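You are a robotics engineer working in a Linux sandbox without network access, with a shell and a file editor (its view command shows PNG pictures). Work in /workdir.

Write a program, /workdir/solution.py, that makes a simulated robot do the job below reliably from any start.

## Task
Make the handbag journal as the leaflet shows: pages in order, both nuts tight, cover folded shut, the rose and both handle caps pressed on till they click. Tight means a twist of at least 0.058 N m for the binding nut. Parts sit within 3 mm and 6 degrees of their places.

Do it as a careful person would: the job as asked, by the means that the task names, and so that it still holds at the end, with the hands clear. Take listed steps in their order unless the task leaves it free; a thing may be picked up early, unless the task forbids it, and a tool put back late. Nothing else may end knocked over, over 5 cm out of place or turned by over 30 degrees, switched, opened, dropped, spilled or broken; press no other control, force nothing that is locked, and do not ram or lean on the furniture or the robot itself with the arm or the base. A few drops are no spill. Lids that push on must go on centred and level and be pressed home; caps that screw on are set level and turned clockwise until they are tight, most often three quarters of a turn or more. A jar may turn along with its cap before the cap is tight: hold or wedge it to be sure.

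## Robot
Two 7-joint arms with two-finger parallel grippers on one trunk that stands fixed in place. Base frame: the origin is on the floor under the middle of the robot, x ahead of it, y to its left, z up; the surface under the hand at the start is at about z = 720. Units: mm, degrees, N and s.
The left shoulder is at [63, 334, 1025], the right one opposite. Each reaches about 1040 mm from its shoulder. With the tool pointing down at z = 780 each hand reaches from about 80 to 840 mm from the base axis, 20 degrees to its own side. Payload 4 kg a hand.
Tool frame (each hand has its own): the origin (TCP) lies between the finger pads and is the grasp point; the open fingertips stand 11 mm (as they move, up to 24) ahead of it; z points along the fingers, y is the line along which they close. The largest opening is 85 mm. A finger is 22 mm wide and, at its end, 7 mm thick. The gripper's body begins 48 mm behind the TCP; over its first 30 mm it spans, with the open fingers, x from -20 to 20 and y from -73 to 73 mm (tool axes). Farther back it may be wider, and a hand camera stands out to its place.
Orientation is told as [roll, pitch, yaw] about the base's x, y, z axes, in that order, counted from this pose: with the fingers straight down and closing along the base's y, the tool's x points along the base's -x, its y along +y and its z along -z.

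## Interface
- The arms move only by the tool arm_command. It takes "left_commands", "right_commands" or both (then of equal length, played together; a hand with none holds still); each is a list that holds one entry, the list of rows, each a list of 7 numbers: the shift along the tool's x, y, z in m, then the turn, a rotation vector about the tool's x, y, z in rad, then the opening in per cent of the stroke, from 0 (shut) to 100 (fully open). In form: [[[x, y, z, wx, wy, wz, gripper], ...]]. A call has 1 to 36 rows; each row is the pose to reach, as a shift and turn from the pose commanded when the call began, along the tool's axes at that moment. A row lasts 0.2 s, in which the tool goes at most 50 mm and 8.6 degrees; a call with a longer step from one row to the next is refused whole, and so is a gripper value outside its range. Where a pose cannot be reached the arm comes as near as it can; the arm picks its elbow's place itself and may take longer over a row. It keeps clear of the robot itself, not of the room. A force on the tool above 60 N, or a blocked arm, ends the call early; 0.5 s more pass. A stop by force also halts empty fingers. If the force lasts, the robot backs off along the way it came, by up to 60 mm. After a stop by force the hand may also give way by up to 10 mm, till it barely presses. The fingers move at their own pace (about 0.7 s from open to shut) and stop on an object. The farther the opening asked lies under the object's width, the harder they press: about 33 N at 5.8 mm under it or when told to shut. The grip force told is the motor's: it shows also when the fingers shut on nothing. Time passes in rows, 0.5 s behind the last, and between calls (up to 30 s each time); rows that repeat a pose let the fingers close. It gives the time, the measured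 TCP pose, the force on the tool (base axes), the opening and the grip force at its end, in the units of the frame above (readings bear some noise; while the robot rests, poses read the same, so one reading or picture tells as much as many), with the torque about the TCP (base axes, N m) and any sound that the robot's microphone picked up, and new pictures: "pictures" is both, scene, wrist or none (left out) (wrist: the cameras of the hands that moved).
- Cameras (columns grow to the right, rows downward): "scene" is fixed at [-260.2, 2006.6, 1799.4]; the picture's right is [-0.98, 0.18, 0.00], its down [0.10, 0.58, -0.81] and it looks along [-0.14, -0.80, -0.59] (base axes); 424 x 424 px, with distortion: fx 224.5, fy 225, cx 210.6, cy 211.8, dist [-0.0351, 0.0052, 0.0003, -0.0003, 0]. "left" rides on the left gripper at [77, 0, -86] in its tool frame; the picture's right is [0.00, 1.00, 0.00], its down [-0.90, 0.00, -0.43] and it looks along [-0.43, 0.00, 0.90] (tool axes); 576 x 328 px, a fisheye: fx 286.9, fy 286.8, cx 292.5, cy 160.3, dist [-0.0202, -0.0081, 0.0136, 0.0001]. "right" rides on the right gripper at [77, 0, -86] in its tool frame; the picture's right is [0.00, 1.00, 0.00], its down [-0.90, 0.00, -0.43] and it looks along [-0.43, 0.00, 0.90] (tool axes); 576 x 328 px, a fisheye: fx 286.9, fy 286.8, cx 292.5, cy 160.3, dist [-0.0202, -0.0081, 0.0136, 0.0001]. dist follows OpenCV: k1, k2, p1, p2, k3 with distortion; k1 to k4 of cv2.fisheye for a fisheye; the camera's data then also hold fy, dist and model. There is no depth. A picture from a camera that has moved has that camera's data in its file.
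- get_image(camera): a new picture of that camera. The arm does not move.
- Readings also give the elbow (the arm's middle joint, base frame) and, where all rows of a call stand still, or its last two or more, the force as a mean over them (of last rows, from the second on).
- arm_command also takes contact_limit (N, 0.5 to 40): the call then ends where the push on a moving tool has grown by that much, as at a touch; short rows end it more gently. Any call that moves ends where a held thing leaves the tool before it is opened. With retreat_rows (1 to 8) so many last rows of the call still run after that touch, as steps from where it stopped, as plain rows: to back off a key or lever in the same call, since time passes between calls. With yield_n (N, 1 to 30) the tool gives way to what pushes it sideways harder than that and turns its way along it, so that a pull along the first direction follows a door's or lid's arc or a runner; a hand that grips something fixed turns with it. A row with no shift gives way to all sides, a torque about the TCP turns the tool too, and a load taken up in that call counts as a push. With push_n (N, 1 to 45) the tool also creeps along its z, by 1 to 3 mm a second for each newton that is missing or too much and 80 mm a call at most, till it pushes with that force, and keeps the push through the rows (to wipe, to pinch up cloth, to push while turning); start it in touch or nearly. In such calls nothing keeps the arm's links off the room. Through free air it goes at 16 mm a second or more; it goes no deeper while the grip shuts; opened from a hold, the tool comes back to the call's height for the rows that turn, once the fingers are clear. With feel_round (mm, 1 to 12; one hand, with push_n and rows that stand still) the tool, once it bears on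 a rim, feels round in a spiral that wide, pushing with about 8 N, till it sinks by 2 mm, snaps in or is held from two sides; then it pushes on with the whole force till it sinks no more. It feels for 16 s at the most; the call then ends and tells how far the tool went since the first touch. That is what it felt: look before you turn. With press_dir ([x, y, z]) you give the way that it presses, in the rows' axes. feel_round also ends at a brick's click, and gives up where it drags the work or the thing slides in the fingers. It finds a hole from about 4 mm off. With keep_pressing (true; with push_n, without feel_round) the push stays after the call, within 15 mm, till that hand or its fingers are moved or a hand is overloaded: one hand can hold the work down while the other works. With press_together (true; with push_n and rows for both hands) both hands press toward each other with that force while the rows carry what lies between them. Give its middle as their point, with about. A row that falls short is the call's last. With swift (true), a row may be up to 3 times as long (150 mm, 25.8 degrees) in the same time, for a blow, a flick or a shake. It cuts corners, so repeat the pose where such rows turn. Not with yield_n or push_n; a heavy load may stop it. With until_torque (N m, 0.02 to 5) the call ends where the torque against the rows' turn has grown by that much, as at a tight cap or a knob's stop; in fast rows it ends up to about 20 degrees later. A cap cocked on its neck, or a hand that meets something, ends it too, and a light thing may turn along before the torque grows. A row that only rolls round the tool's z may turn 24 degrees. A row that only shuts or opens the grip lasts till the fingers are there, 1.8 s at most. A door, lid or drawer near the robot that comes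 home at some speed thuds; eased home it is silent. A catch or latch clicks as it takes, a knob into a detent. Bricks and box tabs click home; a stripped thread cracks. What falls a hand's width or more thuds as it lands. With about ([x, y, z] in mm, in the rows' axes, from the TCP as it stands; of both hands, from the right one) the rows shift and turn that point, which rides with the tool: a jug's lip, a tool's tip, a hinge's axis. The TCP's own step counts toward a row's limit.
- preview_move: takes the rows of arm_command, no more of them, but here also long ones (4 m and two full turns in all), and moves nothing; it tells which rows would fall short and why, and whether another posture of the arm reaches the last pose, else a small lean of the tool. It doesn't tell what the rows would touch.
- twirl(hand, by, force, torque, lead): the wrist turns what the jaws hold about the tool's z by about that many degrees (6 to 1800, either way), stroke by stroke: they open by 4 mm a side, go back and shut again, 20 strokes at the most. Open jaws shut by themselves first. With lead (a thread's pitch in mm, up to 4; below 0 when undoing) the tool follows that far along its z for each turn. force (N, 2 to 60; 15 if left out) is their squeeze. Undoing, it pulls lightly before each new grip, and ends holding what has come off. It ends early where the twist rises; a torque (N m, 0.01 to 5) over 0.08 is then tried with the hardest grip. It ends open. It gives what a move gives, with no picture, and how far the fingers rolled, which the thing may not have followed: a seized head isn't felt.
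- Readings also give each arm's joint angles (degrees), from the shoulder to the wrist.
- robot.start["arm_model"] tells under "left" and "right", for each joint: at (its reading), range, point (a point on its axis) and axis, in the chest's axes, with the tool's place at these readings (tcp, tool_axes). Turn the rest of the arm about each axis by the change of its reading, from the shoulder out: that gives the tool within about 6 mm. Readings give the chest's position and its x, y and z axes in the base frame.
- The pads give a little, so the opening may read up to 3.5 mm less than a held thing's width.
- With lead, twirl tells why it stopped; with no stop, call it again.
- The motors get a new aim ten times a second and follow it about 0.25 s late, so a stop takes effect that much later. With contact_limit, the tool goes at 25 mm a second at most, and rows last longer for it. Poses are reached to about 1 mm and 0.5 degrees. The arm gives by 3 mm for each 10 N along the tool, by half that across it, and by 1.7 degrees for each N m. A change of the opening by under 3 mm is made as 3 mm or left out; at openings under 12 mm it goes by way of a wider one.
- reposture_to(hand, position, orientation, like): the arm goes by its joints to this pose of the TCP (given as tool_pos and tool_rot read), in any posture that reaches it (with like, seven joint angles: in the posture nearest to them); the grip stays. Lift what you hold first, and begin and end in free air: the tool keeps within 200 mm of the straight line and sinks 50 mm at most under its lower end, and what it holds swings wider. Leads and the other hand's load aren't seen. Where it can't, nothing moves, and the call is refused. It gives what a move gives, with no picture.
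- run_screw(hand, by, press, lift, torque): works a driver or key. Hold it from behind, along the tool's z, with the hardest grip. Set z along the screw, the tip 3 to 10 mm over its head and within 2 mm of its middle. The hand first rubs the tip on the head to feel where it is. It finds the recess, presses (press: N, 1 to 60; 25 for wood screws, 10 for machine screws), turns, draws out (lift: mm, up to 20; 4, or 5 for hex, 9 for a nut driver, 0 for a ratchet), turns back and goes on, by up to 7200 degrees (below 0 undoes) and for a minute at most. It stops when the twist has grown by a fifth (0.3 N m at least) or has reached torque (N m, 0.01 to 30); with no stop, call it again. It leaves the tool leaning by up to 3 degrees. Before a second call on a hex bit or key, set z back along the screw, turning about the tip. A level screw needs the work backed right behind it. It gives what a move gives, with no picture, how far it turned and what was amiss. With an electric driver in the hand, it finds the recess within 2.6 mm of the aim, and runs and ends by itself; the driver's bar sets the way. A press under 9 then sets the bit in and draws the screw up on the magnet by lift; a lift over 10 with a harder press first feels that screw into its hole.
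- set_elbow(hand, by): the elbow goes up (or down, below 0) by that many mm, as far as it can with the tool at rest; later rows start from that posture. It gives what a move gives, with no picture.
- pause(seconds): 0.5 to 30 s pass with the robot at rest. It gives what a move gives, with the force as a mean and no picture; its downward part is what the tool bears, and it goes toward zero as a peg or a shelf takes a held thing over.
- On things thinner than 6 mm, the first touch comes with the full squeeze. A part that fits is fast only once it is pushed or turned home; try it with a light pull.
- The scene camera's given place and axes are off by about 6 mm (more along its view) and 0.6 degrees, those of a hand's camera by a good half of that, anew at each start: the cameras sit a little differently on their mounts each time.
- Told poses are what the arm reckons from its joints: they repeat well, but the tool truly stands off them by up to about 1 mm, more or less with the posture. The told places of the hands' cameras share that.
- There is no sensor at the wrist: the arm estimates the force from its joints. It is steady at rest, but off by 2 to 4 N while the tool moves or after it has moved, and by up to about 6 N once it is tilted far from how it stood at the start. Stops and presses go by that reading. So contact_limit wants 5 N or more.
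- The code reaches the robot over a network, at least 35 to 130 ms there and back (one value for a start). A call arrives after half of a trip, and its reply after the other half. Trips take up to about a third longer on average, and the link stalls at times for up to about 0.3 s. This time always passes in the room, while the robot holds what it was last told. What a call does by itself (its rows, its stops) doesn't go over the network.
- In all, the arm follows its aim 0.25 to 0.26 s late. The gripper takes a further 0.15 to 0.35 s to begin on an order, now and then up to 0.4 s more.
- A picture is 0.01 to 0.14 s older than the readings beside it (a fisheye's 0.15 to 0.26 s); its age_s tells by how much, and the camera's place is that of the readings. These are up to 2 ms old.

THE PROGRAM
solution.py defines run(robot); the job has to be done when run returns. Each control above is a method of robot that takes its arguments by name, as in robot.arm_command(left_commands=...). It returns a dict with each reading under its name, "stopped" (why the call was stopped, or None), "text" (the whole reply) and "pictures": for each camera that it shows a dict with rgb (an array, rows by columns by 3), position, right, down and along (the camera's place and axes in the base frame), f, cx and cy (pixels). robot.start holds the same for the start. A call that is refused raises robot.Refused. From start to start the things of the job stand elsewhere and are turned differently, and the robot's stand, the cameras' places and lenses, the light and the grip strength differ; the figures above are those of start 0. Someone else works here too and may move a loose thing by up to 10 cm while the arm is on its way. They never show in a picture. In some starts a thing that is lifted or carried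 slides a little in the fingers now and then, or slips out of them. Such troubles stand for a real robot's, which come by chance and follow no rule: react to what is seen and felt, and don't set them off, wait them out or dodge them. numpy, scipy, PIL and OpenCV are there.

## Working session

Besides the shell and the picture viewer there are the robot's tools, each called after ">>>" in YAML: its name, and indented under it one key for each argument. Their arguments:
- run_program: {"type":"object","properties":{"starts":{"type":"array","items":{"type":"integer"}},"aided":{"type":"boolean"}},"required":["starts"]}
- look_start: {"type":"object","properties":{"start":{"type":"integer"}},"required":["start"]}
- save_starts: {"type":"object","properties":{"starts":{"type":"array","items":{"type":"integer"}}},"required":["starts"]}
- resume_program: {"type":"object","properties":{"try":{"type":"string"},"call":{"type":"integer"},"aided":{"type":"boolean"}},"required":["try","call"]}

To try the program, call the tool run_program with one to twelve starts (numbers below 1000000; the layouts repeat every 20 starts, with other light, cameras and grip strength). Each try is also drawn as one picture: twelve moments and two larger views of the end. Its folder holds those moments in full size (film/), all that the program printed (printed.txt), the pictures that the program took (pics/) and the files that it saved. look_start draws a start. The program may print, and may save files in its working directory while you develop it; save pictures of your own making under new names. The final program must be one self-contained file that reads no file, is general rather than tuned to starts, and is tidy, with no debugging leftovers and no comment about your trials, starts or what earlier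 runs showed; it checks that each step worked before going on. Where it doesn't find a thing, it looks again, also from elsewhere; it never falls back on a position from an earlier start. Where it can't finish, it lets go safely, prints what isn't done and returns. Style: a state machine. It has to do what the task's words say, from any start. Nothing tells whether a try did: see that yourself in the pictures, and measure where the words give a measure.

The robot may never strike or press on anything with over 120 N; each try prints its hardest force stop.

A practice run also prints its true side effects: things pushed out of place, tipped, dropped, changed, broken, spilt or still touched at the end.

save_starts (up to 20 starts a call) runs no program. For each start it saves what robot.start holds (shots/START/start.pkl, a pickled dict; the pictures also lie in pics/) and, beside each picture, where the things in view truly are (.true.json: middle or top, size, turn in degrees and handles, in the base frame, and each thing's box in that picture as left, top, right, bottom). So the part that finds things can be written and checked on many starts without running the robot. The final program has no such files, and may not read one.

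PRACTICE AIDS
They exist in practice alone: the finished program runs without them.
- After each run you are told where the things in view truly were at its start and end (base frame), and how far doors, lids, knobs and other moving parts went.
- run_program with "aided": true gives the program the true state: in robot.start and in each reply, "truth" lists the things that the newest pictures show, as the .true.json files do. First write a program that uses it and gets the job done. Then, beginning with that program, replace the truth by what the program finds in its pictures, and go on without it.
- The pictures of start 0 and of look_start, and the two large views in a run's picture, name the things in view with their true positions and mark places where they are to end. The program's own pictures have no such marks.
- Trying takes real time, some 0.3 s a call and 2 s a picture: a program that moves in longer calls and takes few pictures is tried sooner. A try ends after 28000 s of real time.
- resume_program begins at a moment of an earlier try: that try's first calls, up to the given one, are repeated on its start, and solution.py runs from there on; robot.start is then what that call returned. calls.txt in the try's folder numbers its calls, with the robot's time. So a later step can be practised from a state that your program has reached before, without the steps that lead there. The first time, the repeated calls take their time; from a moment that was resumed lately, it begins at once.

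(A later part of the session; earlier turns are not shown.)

```bash
cd /workdir; cat src/h_job.py
```

```text
# ---------------------------------------------------------------- the job

FRONT_RISE = ((5, 5, 86), (10, 10, 82), (20, 20, 74), (30, 30, 70), (45, 45, 67), (60, 60, 64), (75, 75, 61),
              (90, 90, 58), (95, 100, 54), (98, 110, 48), (101, 120, 41))
FRONT_OVER = ((101, 130, 37), (101, 140, 34), (101, 149, 33))
FLAP_PATH = ((8, 9, 42), (16, 18, 41), (28, 31, 40), (42, 46, 39), (56, 62, 39), (70, 77, 38), (84, 92, 38),
             (93, 107, 38), (95, 120, 37), (95, 135, 37), (95, 147, 37))
STROKE_TURN, STROKES, TIGHT = 260.0, 6, 0.11
MOST_VISITS = 25


class Job(Bench):
    """One method for each state. It does one piece of work, checks it, and gives the next state."""

    def __init__(self, robot):
        super().__init__(robot)
        self.first_views = [self.left.view(), self.right.view()]
        self.missing_pages = list(PAGE_ORDER)
        self.bare_posts, self.loose_nuts, self.bare_pins = [0, 1], {}, [1, 0]

    def survey(self):
        cover, score = max(map(spot_cover, self.first_views), key=lambda find: find[1])
        if self.cover is None and score > 0.38:
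            self.cover = cover
        self.right.straighten()
        self.right.park()
        self.left.straighten()
        self.find_block(self.find_cover())
        return State.SEAT_COVER

    def seat_cover(self):
        self.find_cover()
        offset = inverse(self.seat()) @ self.cover
        if abs(offset[0, 3]) < 15 and abs(offset[1, 3]) < 7 and abs(yaw_of(offset)) < 5 and tilt_of(offset) < 2:
            self.cover = at_height(levelled(self.cover), BLOCK_Z + CARD)
            return State.CALIBRATE
        if self.clear_handle(np.inf):
            return State.SEAT_COVER
        arm = self.use(self.left)
        hold = pose(CLASP_POST + UP * (12 + finger_reach(5)), tool(0))
        by = 90 - yaw_of(self.cover) % 360
        midway = flat(self.seat()[:3, 3] - (35, 0, 0), yaw_of(self.cover) + by / 2)
        view = arm.shoot(raised(self.cover @ hold, 45), midway @ hold, self.seat() @ hold, opening=26)
        self.cover = self.fit_open(view, self.cover)
        if self.cover is None:
            raise Trouble("the cover is not where it was")
        arm.pick(self.cover, self.cover @ hold, 5, 0, clear=28, slack=3)
        arm.go(arm.putting(at_height(self.cover, 765)), step=8)
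        arm.go(*(arm.putting(at_height(place, 765)) for place in (midway, self.seat())), step=20)
        arm.go(arm.putting(raised(self.seat(), 15)), step=8, rest=3, pictures="wrist")
        held = self.fit_open(arm.view(), arm.load())
        if held is not None:
            arm.held = inverse(arm.pose) @ held
        arm.settle(arm.putting(raised(self.seat(), 8)), step=8)
        arm.touch(arm.putting(raised(self.seat(), -14)))
        self.cover = self.seat()
        arm.release(14)
        return State.SEAT_COVER

    def calibrate(self):
        if not self.calibrated:
            covers = [self.calibrate_arm(self.use(arm)) for arm in (self.right, self.left)]
            self.cover, self.right.bias = covers[1], covers[0] @ inverse(covers[1])
            self.calibrated = True
            self.find_block(self.find_cover())
            return State.SEAT_COVER
        self.cover = at_height(self.cover, self.cover_z)
        return State.STACK_PAGES

    def calibrate_arm(self, arm):
        """Feels for the cover's height, then finds the camera's errors from six pictures; gives the cover's pose."""
        centre = apply(self.cover, (10, 0, 0))
        views = [arm.shoot(arm.eased(pose(centre + shift, tool(yaw)), centre), opening=STROKE) for shift, yaw in
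                 (((0, 0, 170), -90), ((0, 70, 85), -90), ((0, -70, 85), -120), ((0, 0, 85), -180),
                  ((0, 0, 85), -260), ((-30, 30, 75), -240))]
        feeler = arm.eased(pose(centre + UP * finger_reach(0), tool(-180)), centre)
        shut = arm.shoot(raised(feeler, 12), height=800, opening=0)
        if not arm.touch(raised(feeler, -10)):
            raise Trouble("the cover was not felt", State.SEAT_COVER)
        self.cover_z = apply(arm.pose, [(x, y, finger_reach(0)) for x in (-9, 9) for y in (-4, 4)])[:, 2].min()
        arm.go(raised(arm.aim, 50), step=15)
        found = calibrate(views, shut, at_height(self.cover, self.cover_z), arm.correction)
        if found is None:
            raise Trouble("the cover's print was not found in all pictures", State.SEAT_COVER)
        arm.correction = found[0]
        return levelled(found[1])

    def stack_pages(self):
        if not self.missing_pages:
            return State.SET_NUTS
        name, level = self.missing_pages[0], PAGE_THICK * (len(PAGE_ORDER) - len(self.missing_pages) + 1)
        if not self.unchecked:
            self.lay_page(name, level)
        yaw = self.left.yaw
        stacked = any(self.page_shows(name, level, yaw + turned) for turned in (0, -50))
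        self.unchecked = False
        if not stacked:
            raise Trouble(f"the {name} page does not lie on the stack")
        self.missing_pages.pop(0)
        return State.STACK_PAGES

    def lay_page(self, name, level):
        """Takes a page by its long edges and threads it on the binding posts."""
        arm = self.use(self.left)
        if not self.colours:
            self.find_pages()
        page = self.pages.pop(name) if name in self.pages else self.find_page(name)
        seat = self.on_cover(arm, (PAGE_SEAT, 0, level))
        hold = min((pose((0, run, finger_reach(PAGE_WIDTH) - 5), tool(np.sign(run) * 90)) for run in (40, -40)),
                   key=lambda hold: arm.awkward(page @ hold) + arm.awkward(seat @ hold))
        view = arm.shoot(raised(page @ hold, 40), seat @ hold, height=800, opening=PAGE_WIDTH + 12)
        page = fit_page(view, page, (30, 30, 8, 1, 1, 30))
        if page is None or not self.may_be(name, page_colour(view, page)):
            raise Trouble(f"the {name} page is not where it was")
        page = levelled(page) if tilt_of(page) < 2.5 else page
        arm.pick(page, page @ hold, PAGE_WIDTH, PAGE_WIDTH - 2, clear=9, slack=4)
        over = BINDING_HEIGHT + PAGE_THICK - level
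        for _ in range(3):
            view = arm.shoot(arm.putting(raised(seat, over + 22)), height=810)
            page = likeliest([view], arm.slips(range(-16, 17, 4)), lambda eye: PAGE_OUTLINE, 3)
            page = fit_page(view, page, (10, 10, 3, 3, 3, 5), reach=3)
            if page is None:
                raise Trouble(f"the {name} page has slid in the fingers")
            arm.held = inverse(arm.pose) @ page
            if not self.track(arm, view):
                raise Trouble("the cover is not where it was", State.SEAT_COVER)
            seat = self.on_cover(arm, (PAGE_SEAT, 0, level))
            arm.settle(arm.putting(raised(seat, over + 4)), step=10)
            self.unchecked = True
            arm.touch(*(arm.putting(raised(seat, height)) for height in (over + 1.5, 3)))
            if arm.load()[2, 3] < seat[2, 3] + over - 3:
                arm.release(rise=30)
                return
            self.unchecked = False
        raise Trouble(f"the {name} page did not go over the posts")

    def page_shows(self, name, level, yaw):
        """Whether a picture with the hand at a yaw shows a page on the posts at a level, and not the one below."""
        view = self.look_at_cover(self.use(self.left), (PAGE_SEAT, 0, level), 135, [yaw], aside=0.25)
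        seat = self.on_cover(self.left, (PAGE_SEAT, 0, level))
        page = fit_page(view, seat, (5, 5, 5, 1, 1, 5), reach=2)
        top_two = PAGE_ORDER[:PAGE_ORDER.index(name) + 1][-2:]
        return (page is not None and (abs(page - seat)[:3, 3] < 2.5).all()
                and name in name_colours([page_colour(view, page)], self.colours, top_two))

    def nut_height(self, post):
        """The height of the nut on a binding post, or None if there is none."""
        arm = self.left
        view = self.look_at_cover(arm, BINDING_POSTS[post] + UP * NUT_LOOSE, 130, (-120, -90, -60), 0.6)
        return nut_on_post(view, self.on_cover(arm, BINDING_POSTS[post])[:3, 3])

    def set_nuts(self):
        if not self.bare_posts:
            return State.TIGHTEN_NUTS
        arm, post = self.left, self.bare_posts[0]
        self.right.park()
        seats = [(flat(BINDING_POSTS[post] + UP * NUT_LOOSE, yaw), pitch, 0)
                 for yaw in (150, 180, 210) for pitch in range(-18, 19, 6)]
        if not self.unchecked:
            self.bring(arm, NUT, self.fetch(NUT, seats), BINDING_HEIGHT, 800)
            arm.release(rise=30)
        height = self.nut_height(post)
        self.unchecked = False
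        if height is None or height > NUT_LOOSE + 2:
            raise Trouble("the nut does not sit on its post")
        self.loose_nuts[self.bare_posts.pop(0)] = 0
        return State.SET_NUTS

    def tighten_nuts(self):
        if not self.loose_nuts:
            return State.MAKE_ROOM
        arm, post = self.left, min(self.loose_nuts)
        if not self.right.pressing:
            self.hold_down(-68, 0)
        height = self.nut_height(post)
        if height is None:
            del self.loose_nuts[post]
            self.bare_posts.append(post)
            raise Trouble("a nut has come off its post", State.SET_NUTS)

        def grasp():
            foot = NUT_LOOSE - self.loose_nuts[post] * STROKE_TURN / 360 * NUT_PITCH
            upright = self.on_cover(arm, BINDING_POSTS[post] + UP * foot) @ NUT.hold(0, 0)
            return pose(upright[:3, 3], tool(arm.bearing(upright) - 180 + STROKE_TURN / 2))

        arm.travel(raised(grasp(), 12), height=800, opening=22)
        arm.settle(grasp(), step=6)
        while self.loose_nuts[post] < STROKES:
            arm.grip(NUT.squeeze)
            if arm.width < NUT.squeeze + 0.5:
                raise Trouble("the fingers did not close on the nut")
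            arm.go(raised(arm.aim, -1), loaded=True)
            stopped = arm.roll(-STROKE_TURN, loaded=True)
            self.loose_nuts[post] += 1
            arm.grip(22)
            if stopped or arm.roll(STROKE_TURN):
                raise Trouble("the wrist was stopped while it turned the nut")
            arm.settle(grasp())
        stops = 0
        for _ in range(4):
            arm.adopt(self.robot.twirl(hand=arm.name, by=720, force=15, lead=NUT_PITCH, torque=TIGHT))
            stops += "twist" in (arm.reply["stopped"] or "")
            if stops == 2:
                break
        arm.release(4, rise=30)
        height = self.nut_height(post)
        if stops < 2 or height is None or height > NUT_TIGHT + 1.5:
            raise Trouble("the nut is not tight on the pages")
        del self.loose_nuts[post]
        return State.TIGHTEN_NUTS

    def make_room(self):
        """Sees to it that nothing is in the way of the folding fingers, and that the rose is ready to be taken."""
        self.right.park()
        part, views = self.find_part(ROSE)
        u, v, _ = apply(inverse(self.cover), part[:3, 3])
        if tilt_of(part) > 10 or u < 220 and abs(v) < 30 or under_cover(self.cover, part[:3, 3], 12):
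            self.restage(ROSE, part, views)
            return State.MAKE_ROOM
        return State.MAKE_ROOM if self.clear_handle(2 - BEAD_RADIUS) else State.FOLD_FRONT

    def fold_front(self):
        self.right.park()
        arm = self.left
        if self.creased:
            arm.go(at_height(arm.aim, 880))
        self.look_at_cover(arm, (-50 * self.creased, 0, 0), 230 if self.creased else 170, (-120, -90))
        arm.travel(self.finger(arm, 190, 0, 40, STROKE, outer=False), height=arm.aim[2, 3])
        self.hold_down(-44, 25)
        self.hook_panel(arm, 0, STROKE, 175)
        self.creased = True
        self.lead_panel(arm, 0, STROKE, FRONT_RISE)
        self.hold_down(-75, 25)
        self.lead_panel(arm, 0, STROKE, FRONT_OVER)
        self.close_panel(arm, 0, STROKE, FRONT_OVER[-1], 40, (20, 34, 26))
        if not 22.5 < self.corner(arm)[2] < 27:
            raise Trouble("the front panel's eyelet did not go over the clasp post")
        arm.hold(22)
        self.folded = True
        return State.FOLD_FLAP

    def fold_flap(self):
        arm = self.right
        self.hook_panel(arm, FLAP_V, 56, -137)
        self.lead_panel(arm, FLAP_V, 56, FLAP_PATH)
        self.close_panel(arm, FLAP_V, 56, FLAP_PATH[-1], 44, (-14, -36, -33))
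        u, v, z = self.corner(arm)
        arm.go(self.finger(arm, u, v, z, lean=60), loaded=True, rest=2, pictures="wrist")
        _, score = locate([arm.view()], self.on_cover(arm), lambda eye: PRESSED_FLAP, 8, 0.5, (-2, 0, 2))
        if score < 0.25 or not 23.5 < z < 29.8:
            raise Trouble("the flap does not lie shut over the clasp post")
        arm.hold(12)
        self.left.go(moved(self.left.aim, 25 * self.cover[:3, 0] + 25 * UP), step=5)
        self.left.pressing = False
        return State.PRESS_ROSE

    def press_rose(self):
        arm = self.left
        seats = [(flat(CLASP_POST + UP * ROSE_HOME, 180), pitch, 0) for pitch in (0, -6, -12, -18)]
        self.press_on(ROSE, seats, CLASP_HEIGHT, 820)
        self.clasped = True
        arm.park()
        self.right.go(raised(self.right.aim, 25), step=5)
        self.right.pressing = False
        return State.LAY_HANDLE

    def lay_handle(self):
        arm = self.right
        view = self.bag_view()
        seat = self.on_cover(arm) @ HANDLE_SEAT
        handle = fit_handle([view], seat)
        if handle is not None and (abs(apply(handle - seat, HANDLE_ENDS)) < (3.5, 3.5, 11.5)).all():
            return State.PRESS_CAPS
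        self.find_handle()
        self.take_handle(seat)
        view = arm.shoot(arm.putting(raised(seat, 45)), height=CARRY_Z)
        handle = likeliest([view], arm.slips((-18, -12, -6, 0, 6, 12, 18), (-6, 0, 6)), handle_shape, 3)
        handle = fit_handle([view], handle, (5, 5, 3, 6, 6, 3))
        if handle is None:
            raise Trouble("the handle has slid in the fingers")
        arm.held = inverse(arm.pose) @ handle
        arm.go(arm.putting(raised(seat, 45)))
        arm.settle(arm.putting(raised(seat, PIN_HEIGHT + 4)), step=10)
        arm.touch(*(arm.putting(raised(seat, height)) for height in (PIN_HEIGHT + 1.5, 1.5)))
        arm.release()
        self.handle = seat
        return State.LAY_HANDLE

    def press_caps(self):
        if not self.bare_pins:
            return State.CHECK
        pin = EAR_PINS[self.bare_pins[0]]
        outward = np.sign(pin[1]) * 105
        seats = [(flat(pin + UP * CAP_HOME, outward + 90 - 90 * way), way * pitch, way * min(4, 4 - pitch / 4))
                 for way in (1, -1) for pitch in range(-12, 19, 6)]
        self.press_on(CAP, seats, PIN_HEIGHT, 805)
        self.bare_pins.pop(0)
        return State.PRESS_CAPS

    def check(self):
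        """Looks whether the bag is still shut under its rose, and both caps are on their pins."""
        arm = self.right
        self.bag_view()
        for index, pin in enumerate(EAR_PINS):
            base = self.on_cover(arm, pin)[:3, 3]
            if not any(cap_on_pin(arm.look(base, 135, [yaw], aside=0.6), base) for yaw in (-270, -250, -290)):
                self.bare_pins.append(index)
        if self.bare_pins:
            raise Trouble("a cap is not on its pin", State.PRESS_CAPS)
        return State.DONE

    def recover(self, everything=False):
        """Puts back what is held and lifts the hands clear; a hand that holds the cover down stays, till the end."""
        for arm in (self.left, self.right):
            arm.pressing &= not everything
            try:
                if not arm.pressing:
                    arm.withdraw()
            except (Trouble, self.robot.Refused):
                arm.held = None
                arm.grip(arm.width + 10)


def run(robot):
    job, state, visits = Job(robot), State.SURVEY, Counter()
    while state is not State.DONE and visits[state] < MOST_VISITS:
        visits[state] += 1
        try:
            state = getattr(job, state.name.lower())()
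        except (Trouble, robot.Refused, ValueError, cv2.error) as trouble:
            print(f"Trouble while {state.value}: {trouble}")
            job.recover()
            state = getattr(trouble, "back", None) or state
    job.recover(everything=True)
    job.left.park()
    job.right.park()
    if state is State.DONE:
        print("The journal is finished.")
    else:
        print("Not done:", ", ".join(later.value for later in list(State)[list(State).index(state):-1]))
```

```bash
cd /workdir; cat src/f_arm.py; cat src/e3_handle.py
```

```text
# ---------------------------------------------------------------- the arms

class Trouble(Exception):
    """A step did not go as it should; back names an earlier state that has to be done again."""

    def __init__(self, message, back=None):
        super().__init__(message)
        self.back = back


TRAVEL_Z = 815.0
CARRY_Z = 835.0      # a held thing clears the folded bag
STROKE = 85.0
WRIST = vec(0, 0, -310)
ALL_YAWS = np.arange(0, 360, 15.0)
HAND_HULL = np.array([(102, y, z) for y in (-25, 25) for z in (-70, -110)]
                     + [(x, y, -48) for x in (-20, 20) for y in (-73, 73)]
                     + [55 * toward(angle) + UP * z for angle in ALL_YAWS for z in (-130, -310)])


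class Arm:
    """One arm: its measured pose, the pose last commanded, its camera and what it holds."""

    def __init__(self, robot, name):
        self.robot, self.name = robot, name
        self.side = 1 if name == "left" else -1
        self.shoulder = (np.array(robot.start["chest position"])
                         + robot.start["arm_model"][name]["point"][1])
        self.correction = np.zeros(7)
        self.bias = np.eye(4)    # turns a true pose into the one that this arm measures
        self.fence = np.inf      # x of the leaflet's foot
        self.held = None         # a held thing's pose in the tool frame
        self.origin = None       # the tool pose in which it was picked up
        self.let_go_at = None    # where it was lost or put back after trouble
        self.fumbles = []        # grasps that came to nothing
        self.pressing = False    # the fingers hold the cover down
        self.clicked = False
        self.opening = STROKE
        self.adopt(robot.start)

    def read(self, reply):
        self.reply = reply
        angles = Rotation.from_euler("xyz", reply[self.name + "_tool_rot"], degrees=True)
        self.pose = pose(reply[self.name + "_tool_pos"], angles.as_matrix() @ TOOL_DOWN)
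        self.width = reply[self.name + "_width"]
        self.joints = reply[self.name + "_joint angles"]
        self.force = vec(*reply[self.name + "_wrist_force"])
        self.clicked |= any(sound in reply.get("text", "").partition("heard:")[2] for sound in ("snap", "click"))

    def adopt(self, reply):
        """Takes the measured pose as the commanded one, after a call that found its own way."""
        self.read(reply)
        self.aim = self.pose
        wound = self.bearing(self.pose) - 180 - self.side * self.joints[6]
        self.yaw = wound + wrap(yaw_and_lean(self.pose)[0] - wound)

    def view(self):
        return View(self.reply["pictures"][self.name], self.pose, self.width, self.correction)

    def load(self):
        """Where the held thing is."""
        return self.pose @ self.held

    def putting(self, place):
        """The tool pose that brings the held thing to a place."""
        return place @ inverse(self.held)

    def slips(self, pitches, rolls=(0,)):
        """Poses to which the held thing may have slid: turned about the closing line or across it, and sunk."""
        tip = apply(self.pose, UP * (finger_reach(self.width) - 4))
        return [raised(pivoted(self.load(), tip, self.pose[:3, :3] @ (roll, pitch, 0)), -sunk)
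                for pitch in pitches for roll in rolls for sunk in (0, 2.5)]

    # -- which poses suit the arm

    def bearing(self, target):
        """The direction of the forearm as the leant tool sees it; the last joint turns from there."""
        reach = apply(target, WRIST) - self.shoulder
        bend = np.arccos(np.clip((norm(reach) ** 2 + 314 ** 2 - 421 ** 2) / (628 * norm(reach)), -1, 1))
        slope = min(bend - np.arcsin(unit(reach)[2]), 1.2)
        forearm = toward(heading(reach)) * np.cos(slope) - UP * np.sin(slope)
        return heading(turn(-yaw_and_lean(target)[1]) @ forearm)

    def strain(self, target):
        """By how many mm the wrist would be outside its comfortable distance from the shoulder."""
        distance = norm(apply(target, WRIST) - self.shoulder)
        return max(0.0, distance - 712, 275 - distance)

    def awkward(self, target):
        """A cost for strain, for a wrist near its stop, a hand near the leaflet and a grasp that has failed."""
        x, _, z = apply(target, HAND_HULL).T
        room = abs(wrap(yaw_and_lean(target)[0] - self.bearing(target)))
        failed = sum(norm((target - old)[:3, 3]) < 8 and abs(target[:3, 1] @ old[:3, 1]) > 0.9 for old in self.fumbles)
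        return (self.strain(target) * (1 + self.strain(target) / 15) + 2 * max(0, 30 - room) + 25 * failed
                + max(0, (x - 0.36 * (z - TABLE_Z)).max() - self.fence))

    def effort(self, target):
        return self.awkward(target) + norm(yaw_and_lean(target)[1]) / 4 + abs(self.winding(target) - self.yaw) / 40

    def eased(self, target, point):
        """The pose, leant about a point as little as brings it into comfortable reach."""
        axis = unit(np.cross(UP, point - self.shoulder))
        for angle in sorted(range(-45, 46, 2), key=abs):
            if self.strain(target) == 0:
                break
            leant = pivoted(target, point, axis * angle)
            if self.strain(leant) == 0:
                return leant
        return target

    def winding(self, *targets):
        """The yaw of the first target, in the turn that leaves the wrist most room for them all."""
        yaws = np.unwrap([yaw_and_lean(target)[0] for target in targets], period=360)
        offsets = np.unwrap([yaw - self.bearing(target) for yaw, target in zip(yaws, targets)], period=360)
        middle = (offsets.min() + offsets.max()) / 2
        return yaws[0] + wrap(middle + 180) - 180 - middle

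    # -- moves

    def play(self, rows, loaded=False, **options):
        """Runs rows (pose, yaw in full turns); gives why they stopped early, or None.

        loaded says that the tool presses on something and so stands off its commanded pose.
        """
        while rows:
            batch, rows = rows[:36], rows[36:]
            steps = [inverse(self.aim) @ row for row, _ in batch]
            commands = [[*map(float, s[:3, 3] / 1000), *map(float, np.radians(rotvec_of(s))),
                         self.opening / STROKE * 100] for s in steps]
            extra = {k: v for k, v in options.items() if not (rows and k == "pictures")}
            reply = self.robot.arm_command(**{self.name + "_commands": [commands]}, **extra)
            self.read(reply)
            self.aim, self.yaw = batch[-1]
            stopped = reply["stopped"] or ("out of reach" if "out of reach" in reply["text"] else None)
            distance, angle = gap(self.aim, self.pose)
            if stopped or not loaded and (distance > 2 or angle > 1):
                self.adopt(reply)
            if stopped:
                return stopped
        return None

    def move(self, *targets, opening=None, step=45.0, yaw=None, rest=0, **options):
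        """Goes through the targets in straight lines; yaw names the last one's yaw in full turns."""
        if opening is not None:
            self.opening = float(np.clip(opening, 0, STROKE))
        rows = []
        position, (_, lean), angle = self.aim[:3, 3], yaw_and_lean(self.aim), self.yaw
        for target in targets:
            new_angle, new_lean = yaw_and_lean(target)
            near = angle if yaw is None or target is not targets[-1] else yaw
            new_angle = near + wrap(new_angle - near)
            count = int(np.ceil(max(norm(target[:3, 3] - position) / step, 1,
                                    np.hypot(new_angle - angle, 1.3 * norm(new_lean - lean)) / 7.5)))
            for k in np.arange(1, count + 1) / count:
                row_angle = angle + k * (new_angle - angle)
                rows.append((pose(position + k * (target[:3, 3] - position),
                                  tool(row_angle, lean + k * (new_lean - lean))), row_angle))
            position, lean, angle = target[:3, 3], new_lean, new_angle
        return self.play(rows + (rows[-1:] or [(self.aim, self.yaw)]) * rest, **options)

    def go(self, *targets, **options):
        """A move that must get there."""
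        stopped = self.move(*targets, **options)
        if stopped:
            raise Trouble(f"the {self.name} arm stopped: {stopped}")

    def roll(self, by, **options):
        """Turns the upright tool about its axis in the fastest rows; clockwise is below 0."""
        angles = np.linspace(0, by, int(np.ceil(abs(by) / 23.5)) + 1)[1:]
        return self.play([(self.aim @ flat((0, 0, 0), -angle), self.yaw + angle) for angle in angles], **options)

    def settle(self, target, **options):
        """Goes to a pose, so that the next move takes out what the motors leave over."""
        self.go(target, rest=1, **options)
        self.aim = self.pose

    def travel(self, target, *later, height=TRAVEL_Z, opening=None, **options):
        """Goes up, across and down to a pose, with the wrist turned to suit the later poses too."""
        height = max(height, min(self.aim[2, 3], target[2, 3]))
        if self.aim[2, 3] < height - 1:
            self.go(at_height(self.aim, height), step=20)
        self.pressing = False
        above = at_height(target, max(height, target[2, 3]))
        low = target[2, 3] < height
        self.go(above, yaw=self.winding(target, *later), opening=opening, step=45 if self.held is None else 25,
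                **({} if low else options))
        if low:
            self.go(target, step=20, **options)

    def shoot(self, target=None, *later, **options):
        """A picture from a pose, taken once the arm has come to rest."""
        if target is None:
            self.go(rest=1, pictures="wrist")
        else:
            self.travel(target, *later, rest=3, pictures="wrist", **options)
        return self.view()

    def look(self, point, height, yaws=ALL_YAWS, aside=0.2):
        """A picture of a point from a height over it, with the camera aside by a share of that height."""
        poses = [self.eased(pose(point + UP * (height - 86) + toward(yaw) * (77 - aside * height), tool(yaw)), point)
                 for yaw in yaws]
        return self.shoot(min(poses, key=self.effort), opening=STROKE if self.held is None else None)

    def grip(self, opening):
        self.move(opening=opening, rest=1, loaded=True)

    def touch(self, *targets):
        """Moves gently down through some poses; tells whether something was met on the way.

        The force is only an estimate, so a stop counts once it has come twice at the same height.
        """
        stop = np.inf
        while True:
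            ahead = [target for target in targets[:-1] if target[2, 3] < self.pose[2, 3]]
            stopped = self.move(*ahead, targets[-1], step=2.0, contact_limit=6.0)
            if stopped and "force" not in stopped and "blocked" not in stopped:
                raise Trouble(f"the {self.name} arm stopped: {stopped}")
            if self.pose[2, 3] > min(stop - 0.7, np.inf if stopped else targets[-1][2, 3] + 1.8):
                self.adopt(self.reply)
                return True
            if not stopped:
                return False
            stop = self.pose[2, 3]

    def push(self, force, *shifts, rows=10, **options):
        """Presses straight down with a force, and wipes through some shifts from where the tool is."""
        self.move(*(moved(self.aim, shift) for shift in shifts), step=1.5, rest=rows, push_n=force,
                  press_dir=[float(c) for c in -self.aim[2, :3]], **options)
        self.adopt(self.reply)

    def hold(self, force):
        """Presses straight down, and goes on pressing while the other hand works."""
        self.push(force, rows=6, keep_pressing=True)
        self.pressing = True

    def press_home(self, forces):
        """Presses harder and harder till it clicks, and eases off."""
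        for force in forces:
            if not self.clicked:
                self.push(force)
        self.push(3, rows=5)

    def pick(self, thing, grasp, width, squeeze, clear, slack):
        """Takes a thing of a width from a height clear over its grasp; the floor may be slack higher than thought."""
        advance = finger_reach(width) - finger_reach(self.opening)      # the fingertips come down as they close
        self.fumbles.append(grasp)
        self.settle(raised(grasp, clear + 3), step=20)
        floor = self.touch(raised(grasp, clear), raised(grasp, -advance))
        if self.pose[2, 3] > grasp[2, 3] + slack:
            raise Trouble("the fingers met something before they were round the part")
        self.go(raised(self.aim, advance + 0.8 * floor))
        self.grip(squeeze)
        if not width - 3.5 < self.width < width + 2 or self.width < squeeze + 0.5:
            raise Trouble("the fingers did not close on the part")
        self.fumbles.pop()
        self.held, self.origin, self.let_go_at = inverse(self.pose) @ thing, self.pose, None

    def release(self, by=10.0, rise=45.0):
        self.held = None
        self.grip(self.width + by)
        self.go(raised(self.aim, rise), step=12)

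    def withdraw(self):
        """After trouble: puts back what is still held, and lifts the hand clear."""
        self.adopt(self.reply)
        if self.held is not None:
            if self.width > self.opening + 0.5:
                self.travel(raised(self.origin, 20), height=max(self.aim[2, 3] + 10, CARRY_Z))
                self.touch(self.origin)
                self.fumbles.append(self.origin)
            self.let_go_at = vec(*self.load()[:2, 3], BLOCK_Z)
        if self.held is not None or self.aim[2, 3] < TRAVEL_Z and not self.pressing:
            self.release(6)

    def park(self):
        if self.side * self.aim[1, 3] < 480 or self.aim[2, 3] < 880:
            yaw = np.clip(self.yaw, -280, -80)
            self.travel(pose((400, 520 * self.side, 900), tool(yaw)), height=860, opening=STROKE)

    def straighten(self):
        """Brings the arm into its usual posture, with the elbow over the line to the hand."""
        if self.joints[1] < 0 or abs(self.joints[2]) > 100:
            target = pose((450, self.pose[1, 3], max(1000, self.pose[2, 3] - 50)), tool(-90))
            azimuth = heading(target[:3, 3] - self.shoulder)
            self.adopt(self.robot.reposture_to(
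                hand=self.name, position=[float(c) for c in target[:3, 3]], orientation=[0, 0, -90],
                like=[-self.side * azimuth, 35, 0, 95, 0, 50, self.side * (azimuth - 90)]))

# ---------------------------------------------------------------- finding the handle and the folded bag

def bead_at(run):
    """A bead's centre and the way along the string, at a distance from the handle's apex."""
    angle = np.clip(np.degrees(run / HANDLE_RADIUS), -90, 90)
    along = toward(90 - angle)
    return (vec(-HANDLE_LEG, 0, 0) + HANDLE_RADIUS * toward(180 - angle)
            + along * (run - np.radians(angle) * HANDLE_RADIUS), along)


BEADS = np.array([bead_at(BEAD_PITCH * (k + 0.5)) for k in range(-14, 14)])
BLUE_BEADS = BEADS[abs(np.arange(-14, 14) + 0.5) % 3 == 0.5, 0]
HANDLE_MIDDLE = vec(-45, 0, 0)
HANDLE_ENDS = (vec(0, HANDLE_RADIUS, 0), vec(0, -HANDLE_RADIUS, 0))
EYELET_SHAPE = turned_shape([(7.8, -3), (7.8, 3)], [(7.8, 3, 0, 90), (3, 3, 90, 90)])


def copies(shape, places):
    """The shape of several like things that stand at some places."""
    return lambda eye: np.concatenate([shape(eye - place) + [place, 0 * UP] for place in places])


def handle_shape(eye):
    sight = unit(BEADS[:, 0] - eye)
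    across = unit(np.cross(sight, BEADS[:, 1]))
    along = np.cross(across, sight)
    rims = [np.stack([BEADS[:, 0] + BEAD_RADIUS * (c * across + s * along), c * along - s * across], 1)
            for c, s, _ in map(toward, (-40, 0, 40, 140, 180, 220))]
    return np.concatenate([copies(EYELET_SHAPE, HANDLE_ENDS)(eye), *rims])


def spot_handle(view, z, hidden):
    """The handle's rough pose anywhere in a picture, by its blue beads, and how well it matches."""
    cells = plane_grid(-90, 90, -90, 90, 1.5) + HANDLE_MIDDLE
    beads = np.exp(-(np.linalg.norm(cells[:, :, None] - BLUE_BEADS, axis=3).min(2) / 3.5) ** 2)
    grid, colours, seen = view.overhead(z, 1.5)
    blue = np.minimum(standout(-warmth(colours), 1.7, 4.5, 7, 1) / 0.05, 1) * (seen & ~hidden(grid))
    middle, score = best_match(np.maximum(blue, 0), grid, beads / beads.sum(), np.arange(0, 360, 2.0))
    return middle @ pose(-HANDLE_MIDDLE), score


def bead_marks(view, handle):
    """The blue beads that a picture shows near their expected places, and their pixels."""
    places, found = [], []
    for bead in BLUE_BEADS[abs(BLUE_BEADS[:, 1]) > BEAD_PITCH]:
        grid = apply(handle, bead) + plane_grid(-18, 18, -18, 18, 1)
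        colours, seen = view.sample(grid)
        blue = np.pad(standout(-warmth(colours), 3, 7, 10, 1)[9:-9, 9:-9], 9)
        cell = np.unravel_index(blue.argmax(), blue.shape)
        if blue[cell] > 0.015 and seen[12:-12, 12:-12].all():
            places.append(bead)
            found.append(grid[cell])
    return np.reshape(places, (-1, 3)), view.pixel(np.reshape(found, (-1, 3)))


def fit_handle(views, guess, sigma=ANY_WAY):
    """The handle's pose near a guess, or None."""
    handle = guess
    for _ in range(2):
        marks = [(view, *bead_marks(view, handle)) for view in views]
        if sum(len(places) for _, places, _ in marks) > 1:
            handle = adjust(handle, lambda placed: 0.5 * mark_errors(marks, placed), sigma)
    handle, met = max((fit_edges(views, start, handle_shape, sigma, (2, 1.5, 1, 0.8)) for start in (guess, handle)),
                      key=lambda fit: fit[1])
    return handle if met > 0.7 and locate(views, handle, handle_shape, 0.5)[1] > 0.18 else None


def mirrored(edges, step):
    """An outline of straight edges and their mirror images on the other side of the cover."""
    return np.concatenate([segment(*np.multiply(edge, (1, side, 1)), step) for edge in edges for side in (1, -1)])


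def flap_edges(sag):
    """The shut flap's outline; sag is the slope at which a finger presses it down."""
    edges = (((-51.7, 1), (-51.7, 48)), ((-49, 49.9), (-3, 47.2)), ((6.4, 2), (6.4, 36)))
    return mirrored([[(u, v, 27.8 - sag * (u - STRIP_HINGE)) for u, v in edge] for edge in edges], 2.0)


def panel_edges(sag):
    return np.concatenate([flap_edges(sag), mirrored([((47, 75.9, 25.8), (-40, 52.8, 25.8 - 87 * sag))], 3.0)])


SAG = 0.12
PRESSED_FLAP = np.concatenate([flap_edges(SAG), circle(CLASP_POST + UP * (28.4 - 29 * SAG), 8.2, 60)])
EAR_EDGES = mirrored((((-20.3, 66.3, 0), (-23.2, 75.5, 0)), ((-25, 76.5, 0), (-42, 76.5, 0)),
                      ((-43.6, 75.5, 0), (-44.7, 64.3, 0))), 1.0)
PIN_SHAPE = turned_shape([(2.5, 6), (2.5, PIN_HEIGHT - 2.5), (1.4, PIN_HEIGHT)], [(1.4, PIN_HEIGHT, 90, 90)])
ROSE_SHAPE = copies(ROSE.shape, [CLASP_POST + UP * ROSE_HOME])


def ear_shape(eye):
    return np.concatenate([EAR_EDGES, copies(PIN_SHAPE, EAR_PINS)(eye)[::2]])


def fit_bag(view, bag, clasped, reach):
    """The folded bag's pose near a guess, or None; till the rose is on, a finger presses it shut.

    The panels give its direction. As they have some play, its place comes from the rose or the ears.
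    """
    panels, anchor = (panel_edges(0), ROSE_SHAPE) if clasped else (panel_edges(SAG), ear_shape)
    bag, _ = locate([view], bag, lambda eye: panels, reach, reach / 24, np.linspace(-1, 1, 41) * min(reach / 2, 45))
    bag, _ = fit_edges([view], bag, lambda eye: panels, ON_LEVEL, (3, 1.5, 1.0))
    if locate([view], bag, lambda eye: panels, 0.5)[1] < 0.3:
        return None
    bag, _ = locate([view], bag, anchor, 3, 0.25)
    bag, met = fit_edges([view], bag, anchor, (3, 3, 0, 0, 0, 1), (0.7,))
    return bag if met > 0.5 else None
```

View /workdir/view/a.png

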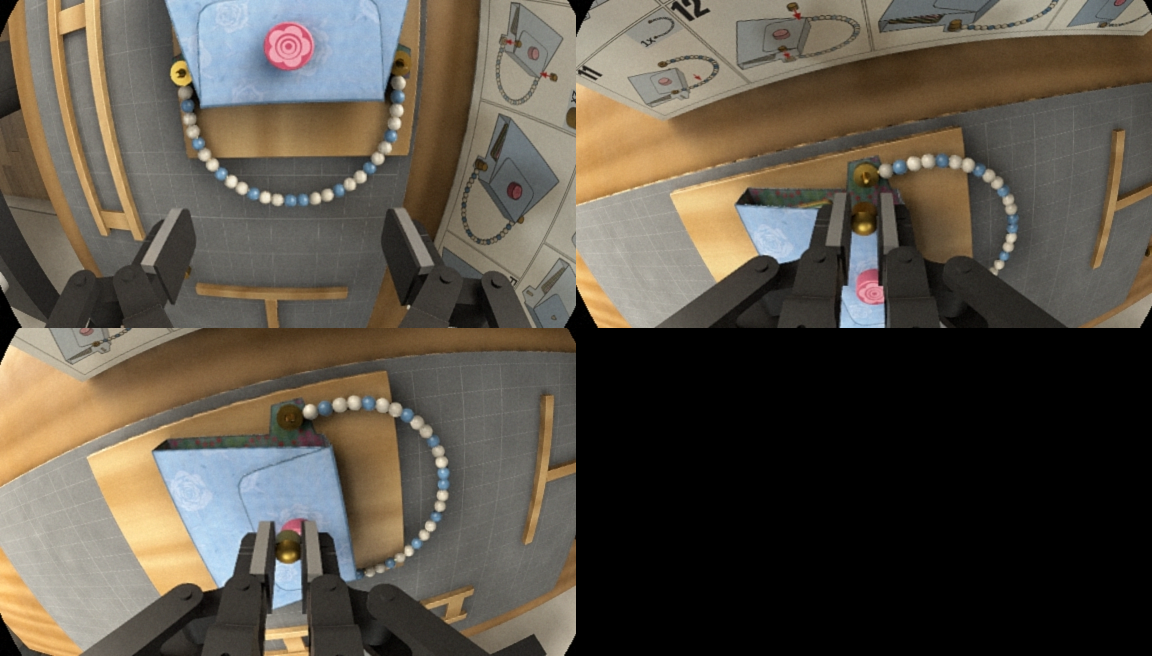

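```bash
cd /workdir; cat tr.py | head -120; cat opt_plain.py; cat lg.sh; cat rl.py; cat fake.py; ./lg.sh 033_start218 420 470 170
```

```text
import time, functools, pickle
T0=time.time()
np.set_printoptions(suppress=True,linewidth=200,precision=2)
def P(m): return None if m is None else (m[:3,3].round(1).tolist(),round(yaw_of(m),1),round(tilt_of(m),1))
def extra(r): return '|'.join(l for l in r['text'].split('\n') if l.strip() and not l.startswith(('left_','right_','time_s','chest','left joints','right joints','pictures','picture')))
class Log:
    f=open('log.txt','w'); t=0; n=0; pics=[]
def log(*a):
    print(f'[{Log.n} {Log.t:.0f}s]',*a,file=Log.f,flush=True)
def S(x):
    if isinstance(x,np.ndarray): return P(x) if x.shape==(4,4) else x.astype(float).round(2).tolist() if x.size<12 else '..'
    if isinstance(x,(tuple,list)): return [S(y) for y in x[:6]]
    if isinstance(x,np.ndarray) and x.shape==(3,): return [round(float(y),1) for y in x]
    if isinstance(x,(float,np.floating)): return round(float(x),2)
    if isinstance(x,View): return f'V{getattr(x,"n","")}'
    if isinstance(x,(Kind,Arm)): return x.name
    if callable(x): return 'f'
    return x
def traced(name,nargs=0,depth=[0]):
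    fn=globals()[name]
    @functools.wraps(fn)
    def w(*a,**k):
        depth[0]+=1
        try: r=fn(*a,**k)
        finally: depth[0]-=1
        if depth[0]==0 or name=='fit_edges' and Log.top: log('  ',name,*S(a[:nargs]),'->',S(r))
        return r
    globals()[name]=w
Log.top=False
for n,k in (('spot_cover',1),('spot_block',1),('fit_cover',2),('calibrate',0),('fit_page',2),('spot_pages',1),('spot_handle',1),('fit_handle',2),('fit_bag',2),('fit_part',3),('nut_on_post',1),('cap_on_pin',1),('weakest_side',1),('locate',2),('fit_held',3),('likeliest',1),('fit_edges',1)): traced(n,k)
_fp=fit_part
def fit_part(views,kind,point):
    r=_fp(views,kind,point); T=[t for t in (getattr(Log,'truth',None) or []) if kind.name in t['name']]; m=kind.middle(r[0])
    if T:
        t=min(T,key=lambda t:norm(t['centre']-m)); log('     true',t['centre'],'yaw',t['yaw'],'tilt',t['tilt'],'| fit',m.round(1).tolist(),'dir',round(heading(r[0][:3,2])),'tilt',round(tilt_of(r[0])))
    return r
def method(cls,name,after=None):
    fn=getattr(cls,name)
    def w(self,*a,**k):
        r=fn(self,*a,**k)
        log('  ',getattr(self,'name',''),name,*S(a[:2]),'->',S(r),*(after(self,*a) if after else ()))
        return r
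    setattr(cls,name,w)
def st(a,*_): return P(a.pose),'w',a.width,'F',a.reply[a.name+'_wrist_force'],'q',[int(q) for q in a.joints]
for n in('touch','push','pick','grip','roll'): method(Arm,n,st)
for n in('foot','corner'): method(Bench,n)
_nl=Bench.note_leads
def note_leads(self,arm,view,kind):
    global locate
    keep=locate; locate=locate.__wrapped__
    _nl(self,arm,view,kind); locate=keep
    log('   leads',kind.name,S(view),[(round(float(q),2),int(p[0,3]),int(p[1,3])) for q,p in self.leads[kind][:6]])
Bench.note_leads=note_leads
_view=Arm.view
def view(self):
    v=_view(self); v.n=Log.n; Log.pics.append((Log.n,self.name,self.correction.copy(),self.width,list(v.picture["position"]),self.pose)); return v
Arm.view=view
class Spy:
    def __init__(self,robot): self.robot=robot; self.start=robot.start; self.Refused=robot.Refused
    def __getattr__(self,name):
        def call(**k):
            try: r=getattr(self.robot,name)(**k)
            except self.robot.Refused as e: log('REFUSED',name,e); raise
            Log.n+=1; Log.t=r.get('time_s',Log.t); e=extra(r)[:400].partition('truth')[0]; Log.truth=r.get('truth') or getattr(Log,'truth',None)
            if e and 'changed by as much as was asked' not in e or 'sound' in e: log('   !',name,e[:330])
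            return r
        return call
def snapshot(job):
    d={k:v for k,v in job.__dict__.items() if k not in('robot','left','right','leads','first_views','handle_view')}
    d['leads']={k.name:v for k,v in job.leads.items()}
    for a in(job.left,job.right): d[a.name]={k:v for k,v in a.__dict__.items() if k not in('robot','reply')}
    return pickle.dumps(d)
STOP=None; SKIP=(); SNAPS={}
for s in list(State)[:-1]:
    def wrapstate(s,fn):
        def w(self):
            if STOP and list(State).index(s)>=list(State).index(State[STOP]): return State.DONE
            if s.name in SKIP: return list(State)[list(State).index(s)+1]
            print(f'{s.name[:9]}@{Log.n}',end=' '); log('==',s.name,'real',int(time.time()-T0))
            SNAPS[Log.n]=(s.name,snapshot(self)); pickle.dump({'snaps':SNAPS,'pics':Log.pics},open('snaps.pkl','wb'))
            try: return fn(self)
            except Exception as e: log('XX',type(e).__name__,e); raise
        return w
    setattr(Job,s.name.lower(),wrapstate(s,getattr(Job,s.name.lower())))
_run=run
def run(robot):
    try: _run(Spy(robot))
    finally:
        pickle.dump({'snaps':SNAPS,'pics':Log.pics},open('snaps.pkl','wb')); print('end',Log.n,Log.t,'real',int(time.time()-T0))

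import os
START=int(os.getcwd().split('start')[-1].split('_')[0])
LIMIT={s.name:8 for s in State}; LIMIT.update({"FOLD_FRONT":3,"FOLD_FLAP":5,"CHECK":2}); TMAX=1700
_hook=Bench.hook_panel
def hook(self,arm,v,width,end):
    try: _hook(self,arm,v,width,end)
    finally: log('   hooked',arm.name,'z0',round(self.finger(arm,end,v,0,width,outer=False)[2,3],1),*st(arm))
Bench.hook_panel=hook
#!/bin/bash
# lg.sh run from to
awk -v a=$2 -v b=$3 '{n=substr($1,2)+0} n>=a && n<=b' runs/$1/log.txt | grep -v " pick \| foot " | sed -e 's/ q \[.*//' -e 's/-> None (/(/' -e 's/\], /] /g' -e 's/, /,/g' -e 's/  */ /g' | cut -c1-${4:-200}
from dev import *
import pickle
class Run:
    def __init__(s,name):
        s.dir=f'runs/{name}'; d=pickle.load(open(s.dir+'/snaps.pkl','rb')); s.snaps=d['snaps']; s.pics={}
        fs=glob.glob(s.dir+'/pics/*t.png'); ps=np.array([json.load(open(f[:-4]+'.json'))['position'] for f in fs]); ns=np.array([int(f.split('/')[-1].split('_')[0]) for f in fs])
        for n,h,c,w,*pos in d['pics']:
            s.pics[n]=(fs[np.argmin(np.linalg.norm(ps-pos[0],axis=1)+abs(ns-n)*1e-5)],c,w,*pos[1:])
    def __call__(s,n): return load(*s.pics[n])
    def snap(s,n): return pickle.loads(s.snaps[max(k for k in s.snaps if k<=n)][1])
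def crop(v,point,*sets,r=40,scale=5):
    c=v.pixel(point).round().astype(int); c=np.clip(c,[r,r],[576-r,328-r])
    return overlay(v,*sets,scale=scale,crop=(c[0]-r,c[1]-r,c[0]+r,c[1]+r))
def ol(v,shape,p): return apply(p,outline_of(shape,p,v)[:,0])
from rl import *
exec(''.join(open(f).read() for f in sorted(glob.glob('/workdir/src/[f-h]*.py'))))
class R0:
    def __init__(s,n): s.start=pickle.load(open(f'shots/{n%20}/start.pkl','rb'))
    class Refused(Exception): pass
def job_at(run,n):
    r=Run(run); d=r.snap(n); j=Job(R0(int(run.split('start')[1].split('_')[0])))
    for k,v in d.items():
        if k in('left','right'): getattr(j,k).__dict__.update(v)
        elif k=='leads': j.leads={kk:v[kk.name] for kk in (NUT,ROSE,CAP)}
        else: setattr(j,k,v)
    return r,j
[420 952s] == LAY_HANDLE real 2231
[422 956s] fit_bag V422 ([647.4,8.3,735.7] 92.2,0.0) -> ([648.0,8.1,735.7] 92.2,0.0)
[422 956s] fit_handle ['V422'] ([649.3,-25.8,738.7] 92.2,0.0) -> ([648.4,-25.8,739.8] 92.5,1.0)
[422 956s] == PRESS_CAPS real 2235
[423 960s] leads cap V423 [(1.18,539,-215),(0.77,515,-364)]
[428 968s] fit_part ['V425','V428'] cap [540.6,-217.23,732.0] -> [([541.4,-216.5,726.1] 0.0,0.0),0.52]
[428 968s] weakest_side ['V425','V428'] -> 0.45
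[431 978s] locate ['V431'] ([541.4,-216.5,726.1] -120.0,0.0) -> [([541.7,-216.3,726.1] -120.0,0.0),0.46]
[431 978s] fit_edges ['V431','V425','V428'] -> [([541.5,-216.4,725.8] -120.0,0.0),0.95]
[433 981s] right touch ([542.2,-215.2,767.4] 60.0,174.0) ([542.2,-215.2,752.7] 60.0,174.0) -> False ([542.6,-215.3,752.8] 60.4,174.0) w 28.8 F [-0.8,-1.1,0.5]
[435 983s] right grip 0 ([542.6,-215.5,754.1] 60.4,174.0) w 12.8 F [-0.5,-0.5,0.7]
[437 988s] fit_held V437 cap ([716.5,-22.5,786.1] 167.6,0.1) -> ([716.1,-22.9,786.1] 167.6,0.1)
[437 988s] fit_bag V437 ([648.0,8.1,735.7] 92.2,0.0) -> None
[439 991s] fit_bag V439 ([648.0,8.1,735.7] 92.2,0.0) -> ([645.4,9.5,735.7] 92.5,0.0)
[443 997s] right touch ([716.5,-21.8,781.0] -12.1,174.0) ([716.5,-21.8,769.5] -12.1,174.0) -> True ([717.0,-21.7,778.3] -12.2,174.0) w 12.8 F [-2.2,0.4,-0.7]
[444 1004s] ! arm_command the right tool went since the first touch: [-0.7,-7.1,-8.6]|heard: snap|stopped in row 10 (right hand): it sank and bears again,or is held from 
[444 1004s] right push 9 ([716.6,-28.7,769.6] -12.1,174.1) w 12.8 F [-1.0,-0.2,-0.2]
[445 1006s] right push 3 ([716.7,-28.6,769.6] -12.1,174.1) w 12.8 F [-2.3,-0.7,3.0]
[447 1009s] fit_held V447 cap ([714.3,-21.4,785.2] 167.5,0.1) -> ([715.1,-21.6,785.2] 167.5,0.1)
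[447 1009s] fit_bag V447 ([645.4,9.5,735.7] 92.5,0.0) -> None
[449 1012s] fit_bag V449 ([645.4,9.5,735.7] 92.5,0.0) -> None
[450 1014s] fit_bag V450 ([645.4,9.5,735.7] 92.5,0.0) -> None
[451 1016s] fit_bag V451 ([645.4,9.5,735.7] 92.5,0.0) -> None
[451 1016s] XX Trouble the cover is not where it was
[456 1024s] right touch ([542.6,-215.5,754.1] 60.4,174.0) -> True ([543.1,-214.9,769.3] 60.6,174.0) w 12.8 F [-0.3,1.7,1.0]
[457 1025s] right grip 18.8 ([542.9,-215.8,768.9] 60.5,174.2) w 18.4 F [-0.7,0.0,1.0]
[458 1027s] == PRESS_CAPS real 2393
[463 1035s] fit_part ['V460','V463'] cap [540.94,-219.33,732.0] -> [([542.0,-215.7,739.6] 0.0,0.0),0.42]
[463 1035s] weakest_side ['V460','V463'] -> 0.38
[466 1043s] locate ['V466'] ([542.0,-215.7,739.6] -105.0,0.0) -> [([542.0,-216.2,739.6] -105.0,0.0),0.39]
[466 1043s] fit_edges ['V466','V460','V463'] -> [([542.1,-216.0,740.2] -105.0,0.0),0.87]
[469 1048s] right touch ([542.5,-214.5,781.7] 75.0,174.0) ([542.5,-214.5,767.0] 75.0,174.0) -> True ([542.2,-214.8,775.8] 75.0,174.1) w 28.8 F [-2.1,-1.5,1.5]
[469 1048s] XX Trouble the fingers met something before they were round the part
[470 1049s] right grip 34.8 ([542.8,-214.2,775.5] 75.0,173.7) w 34.8 F [-0.9,-2.1,2.0]
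```

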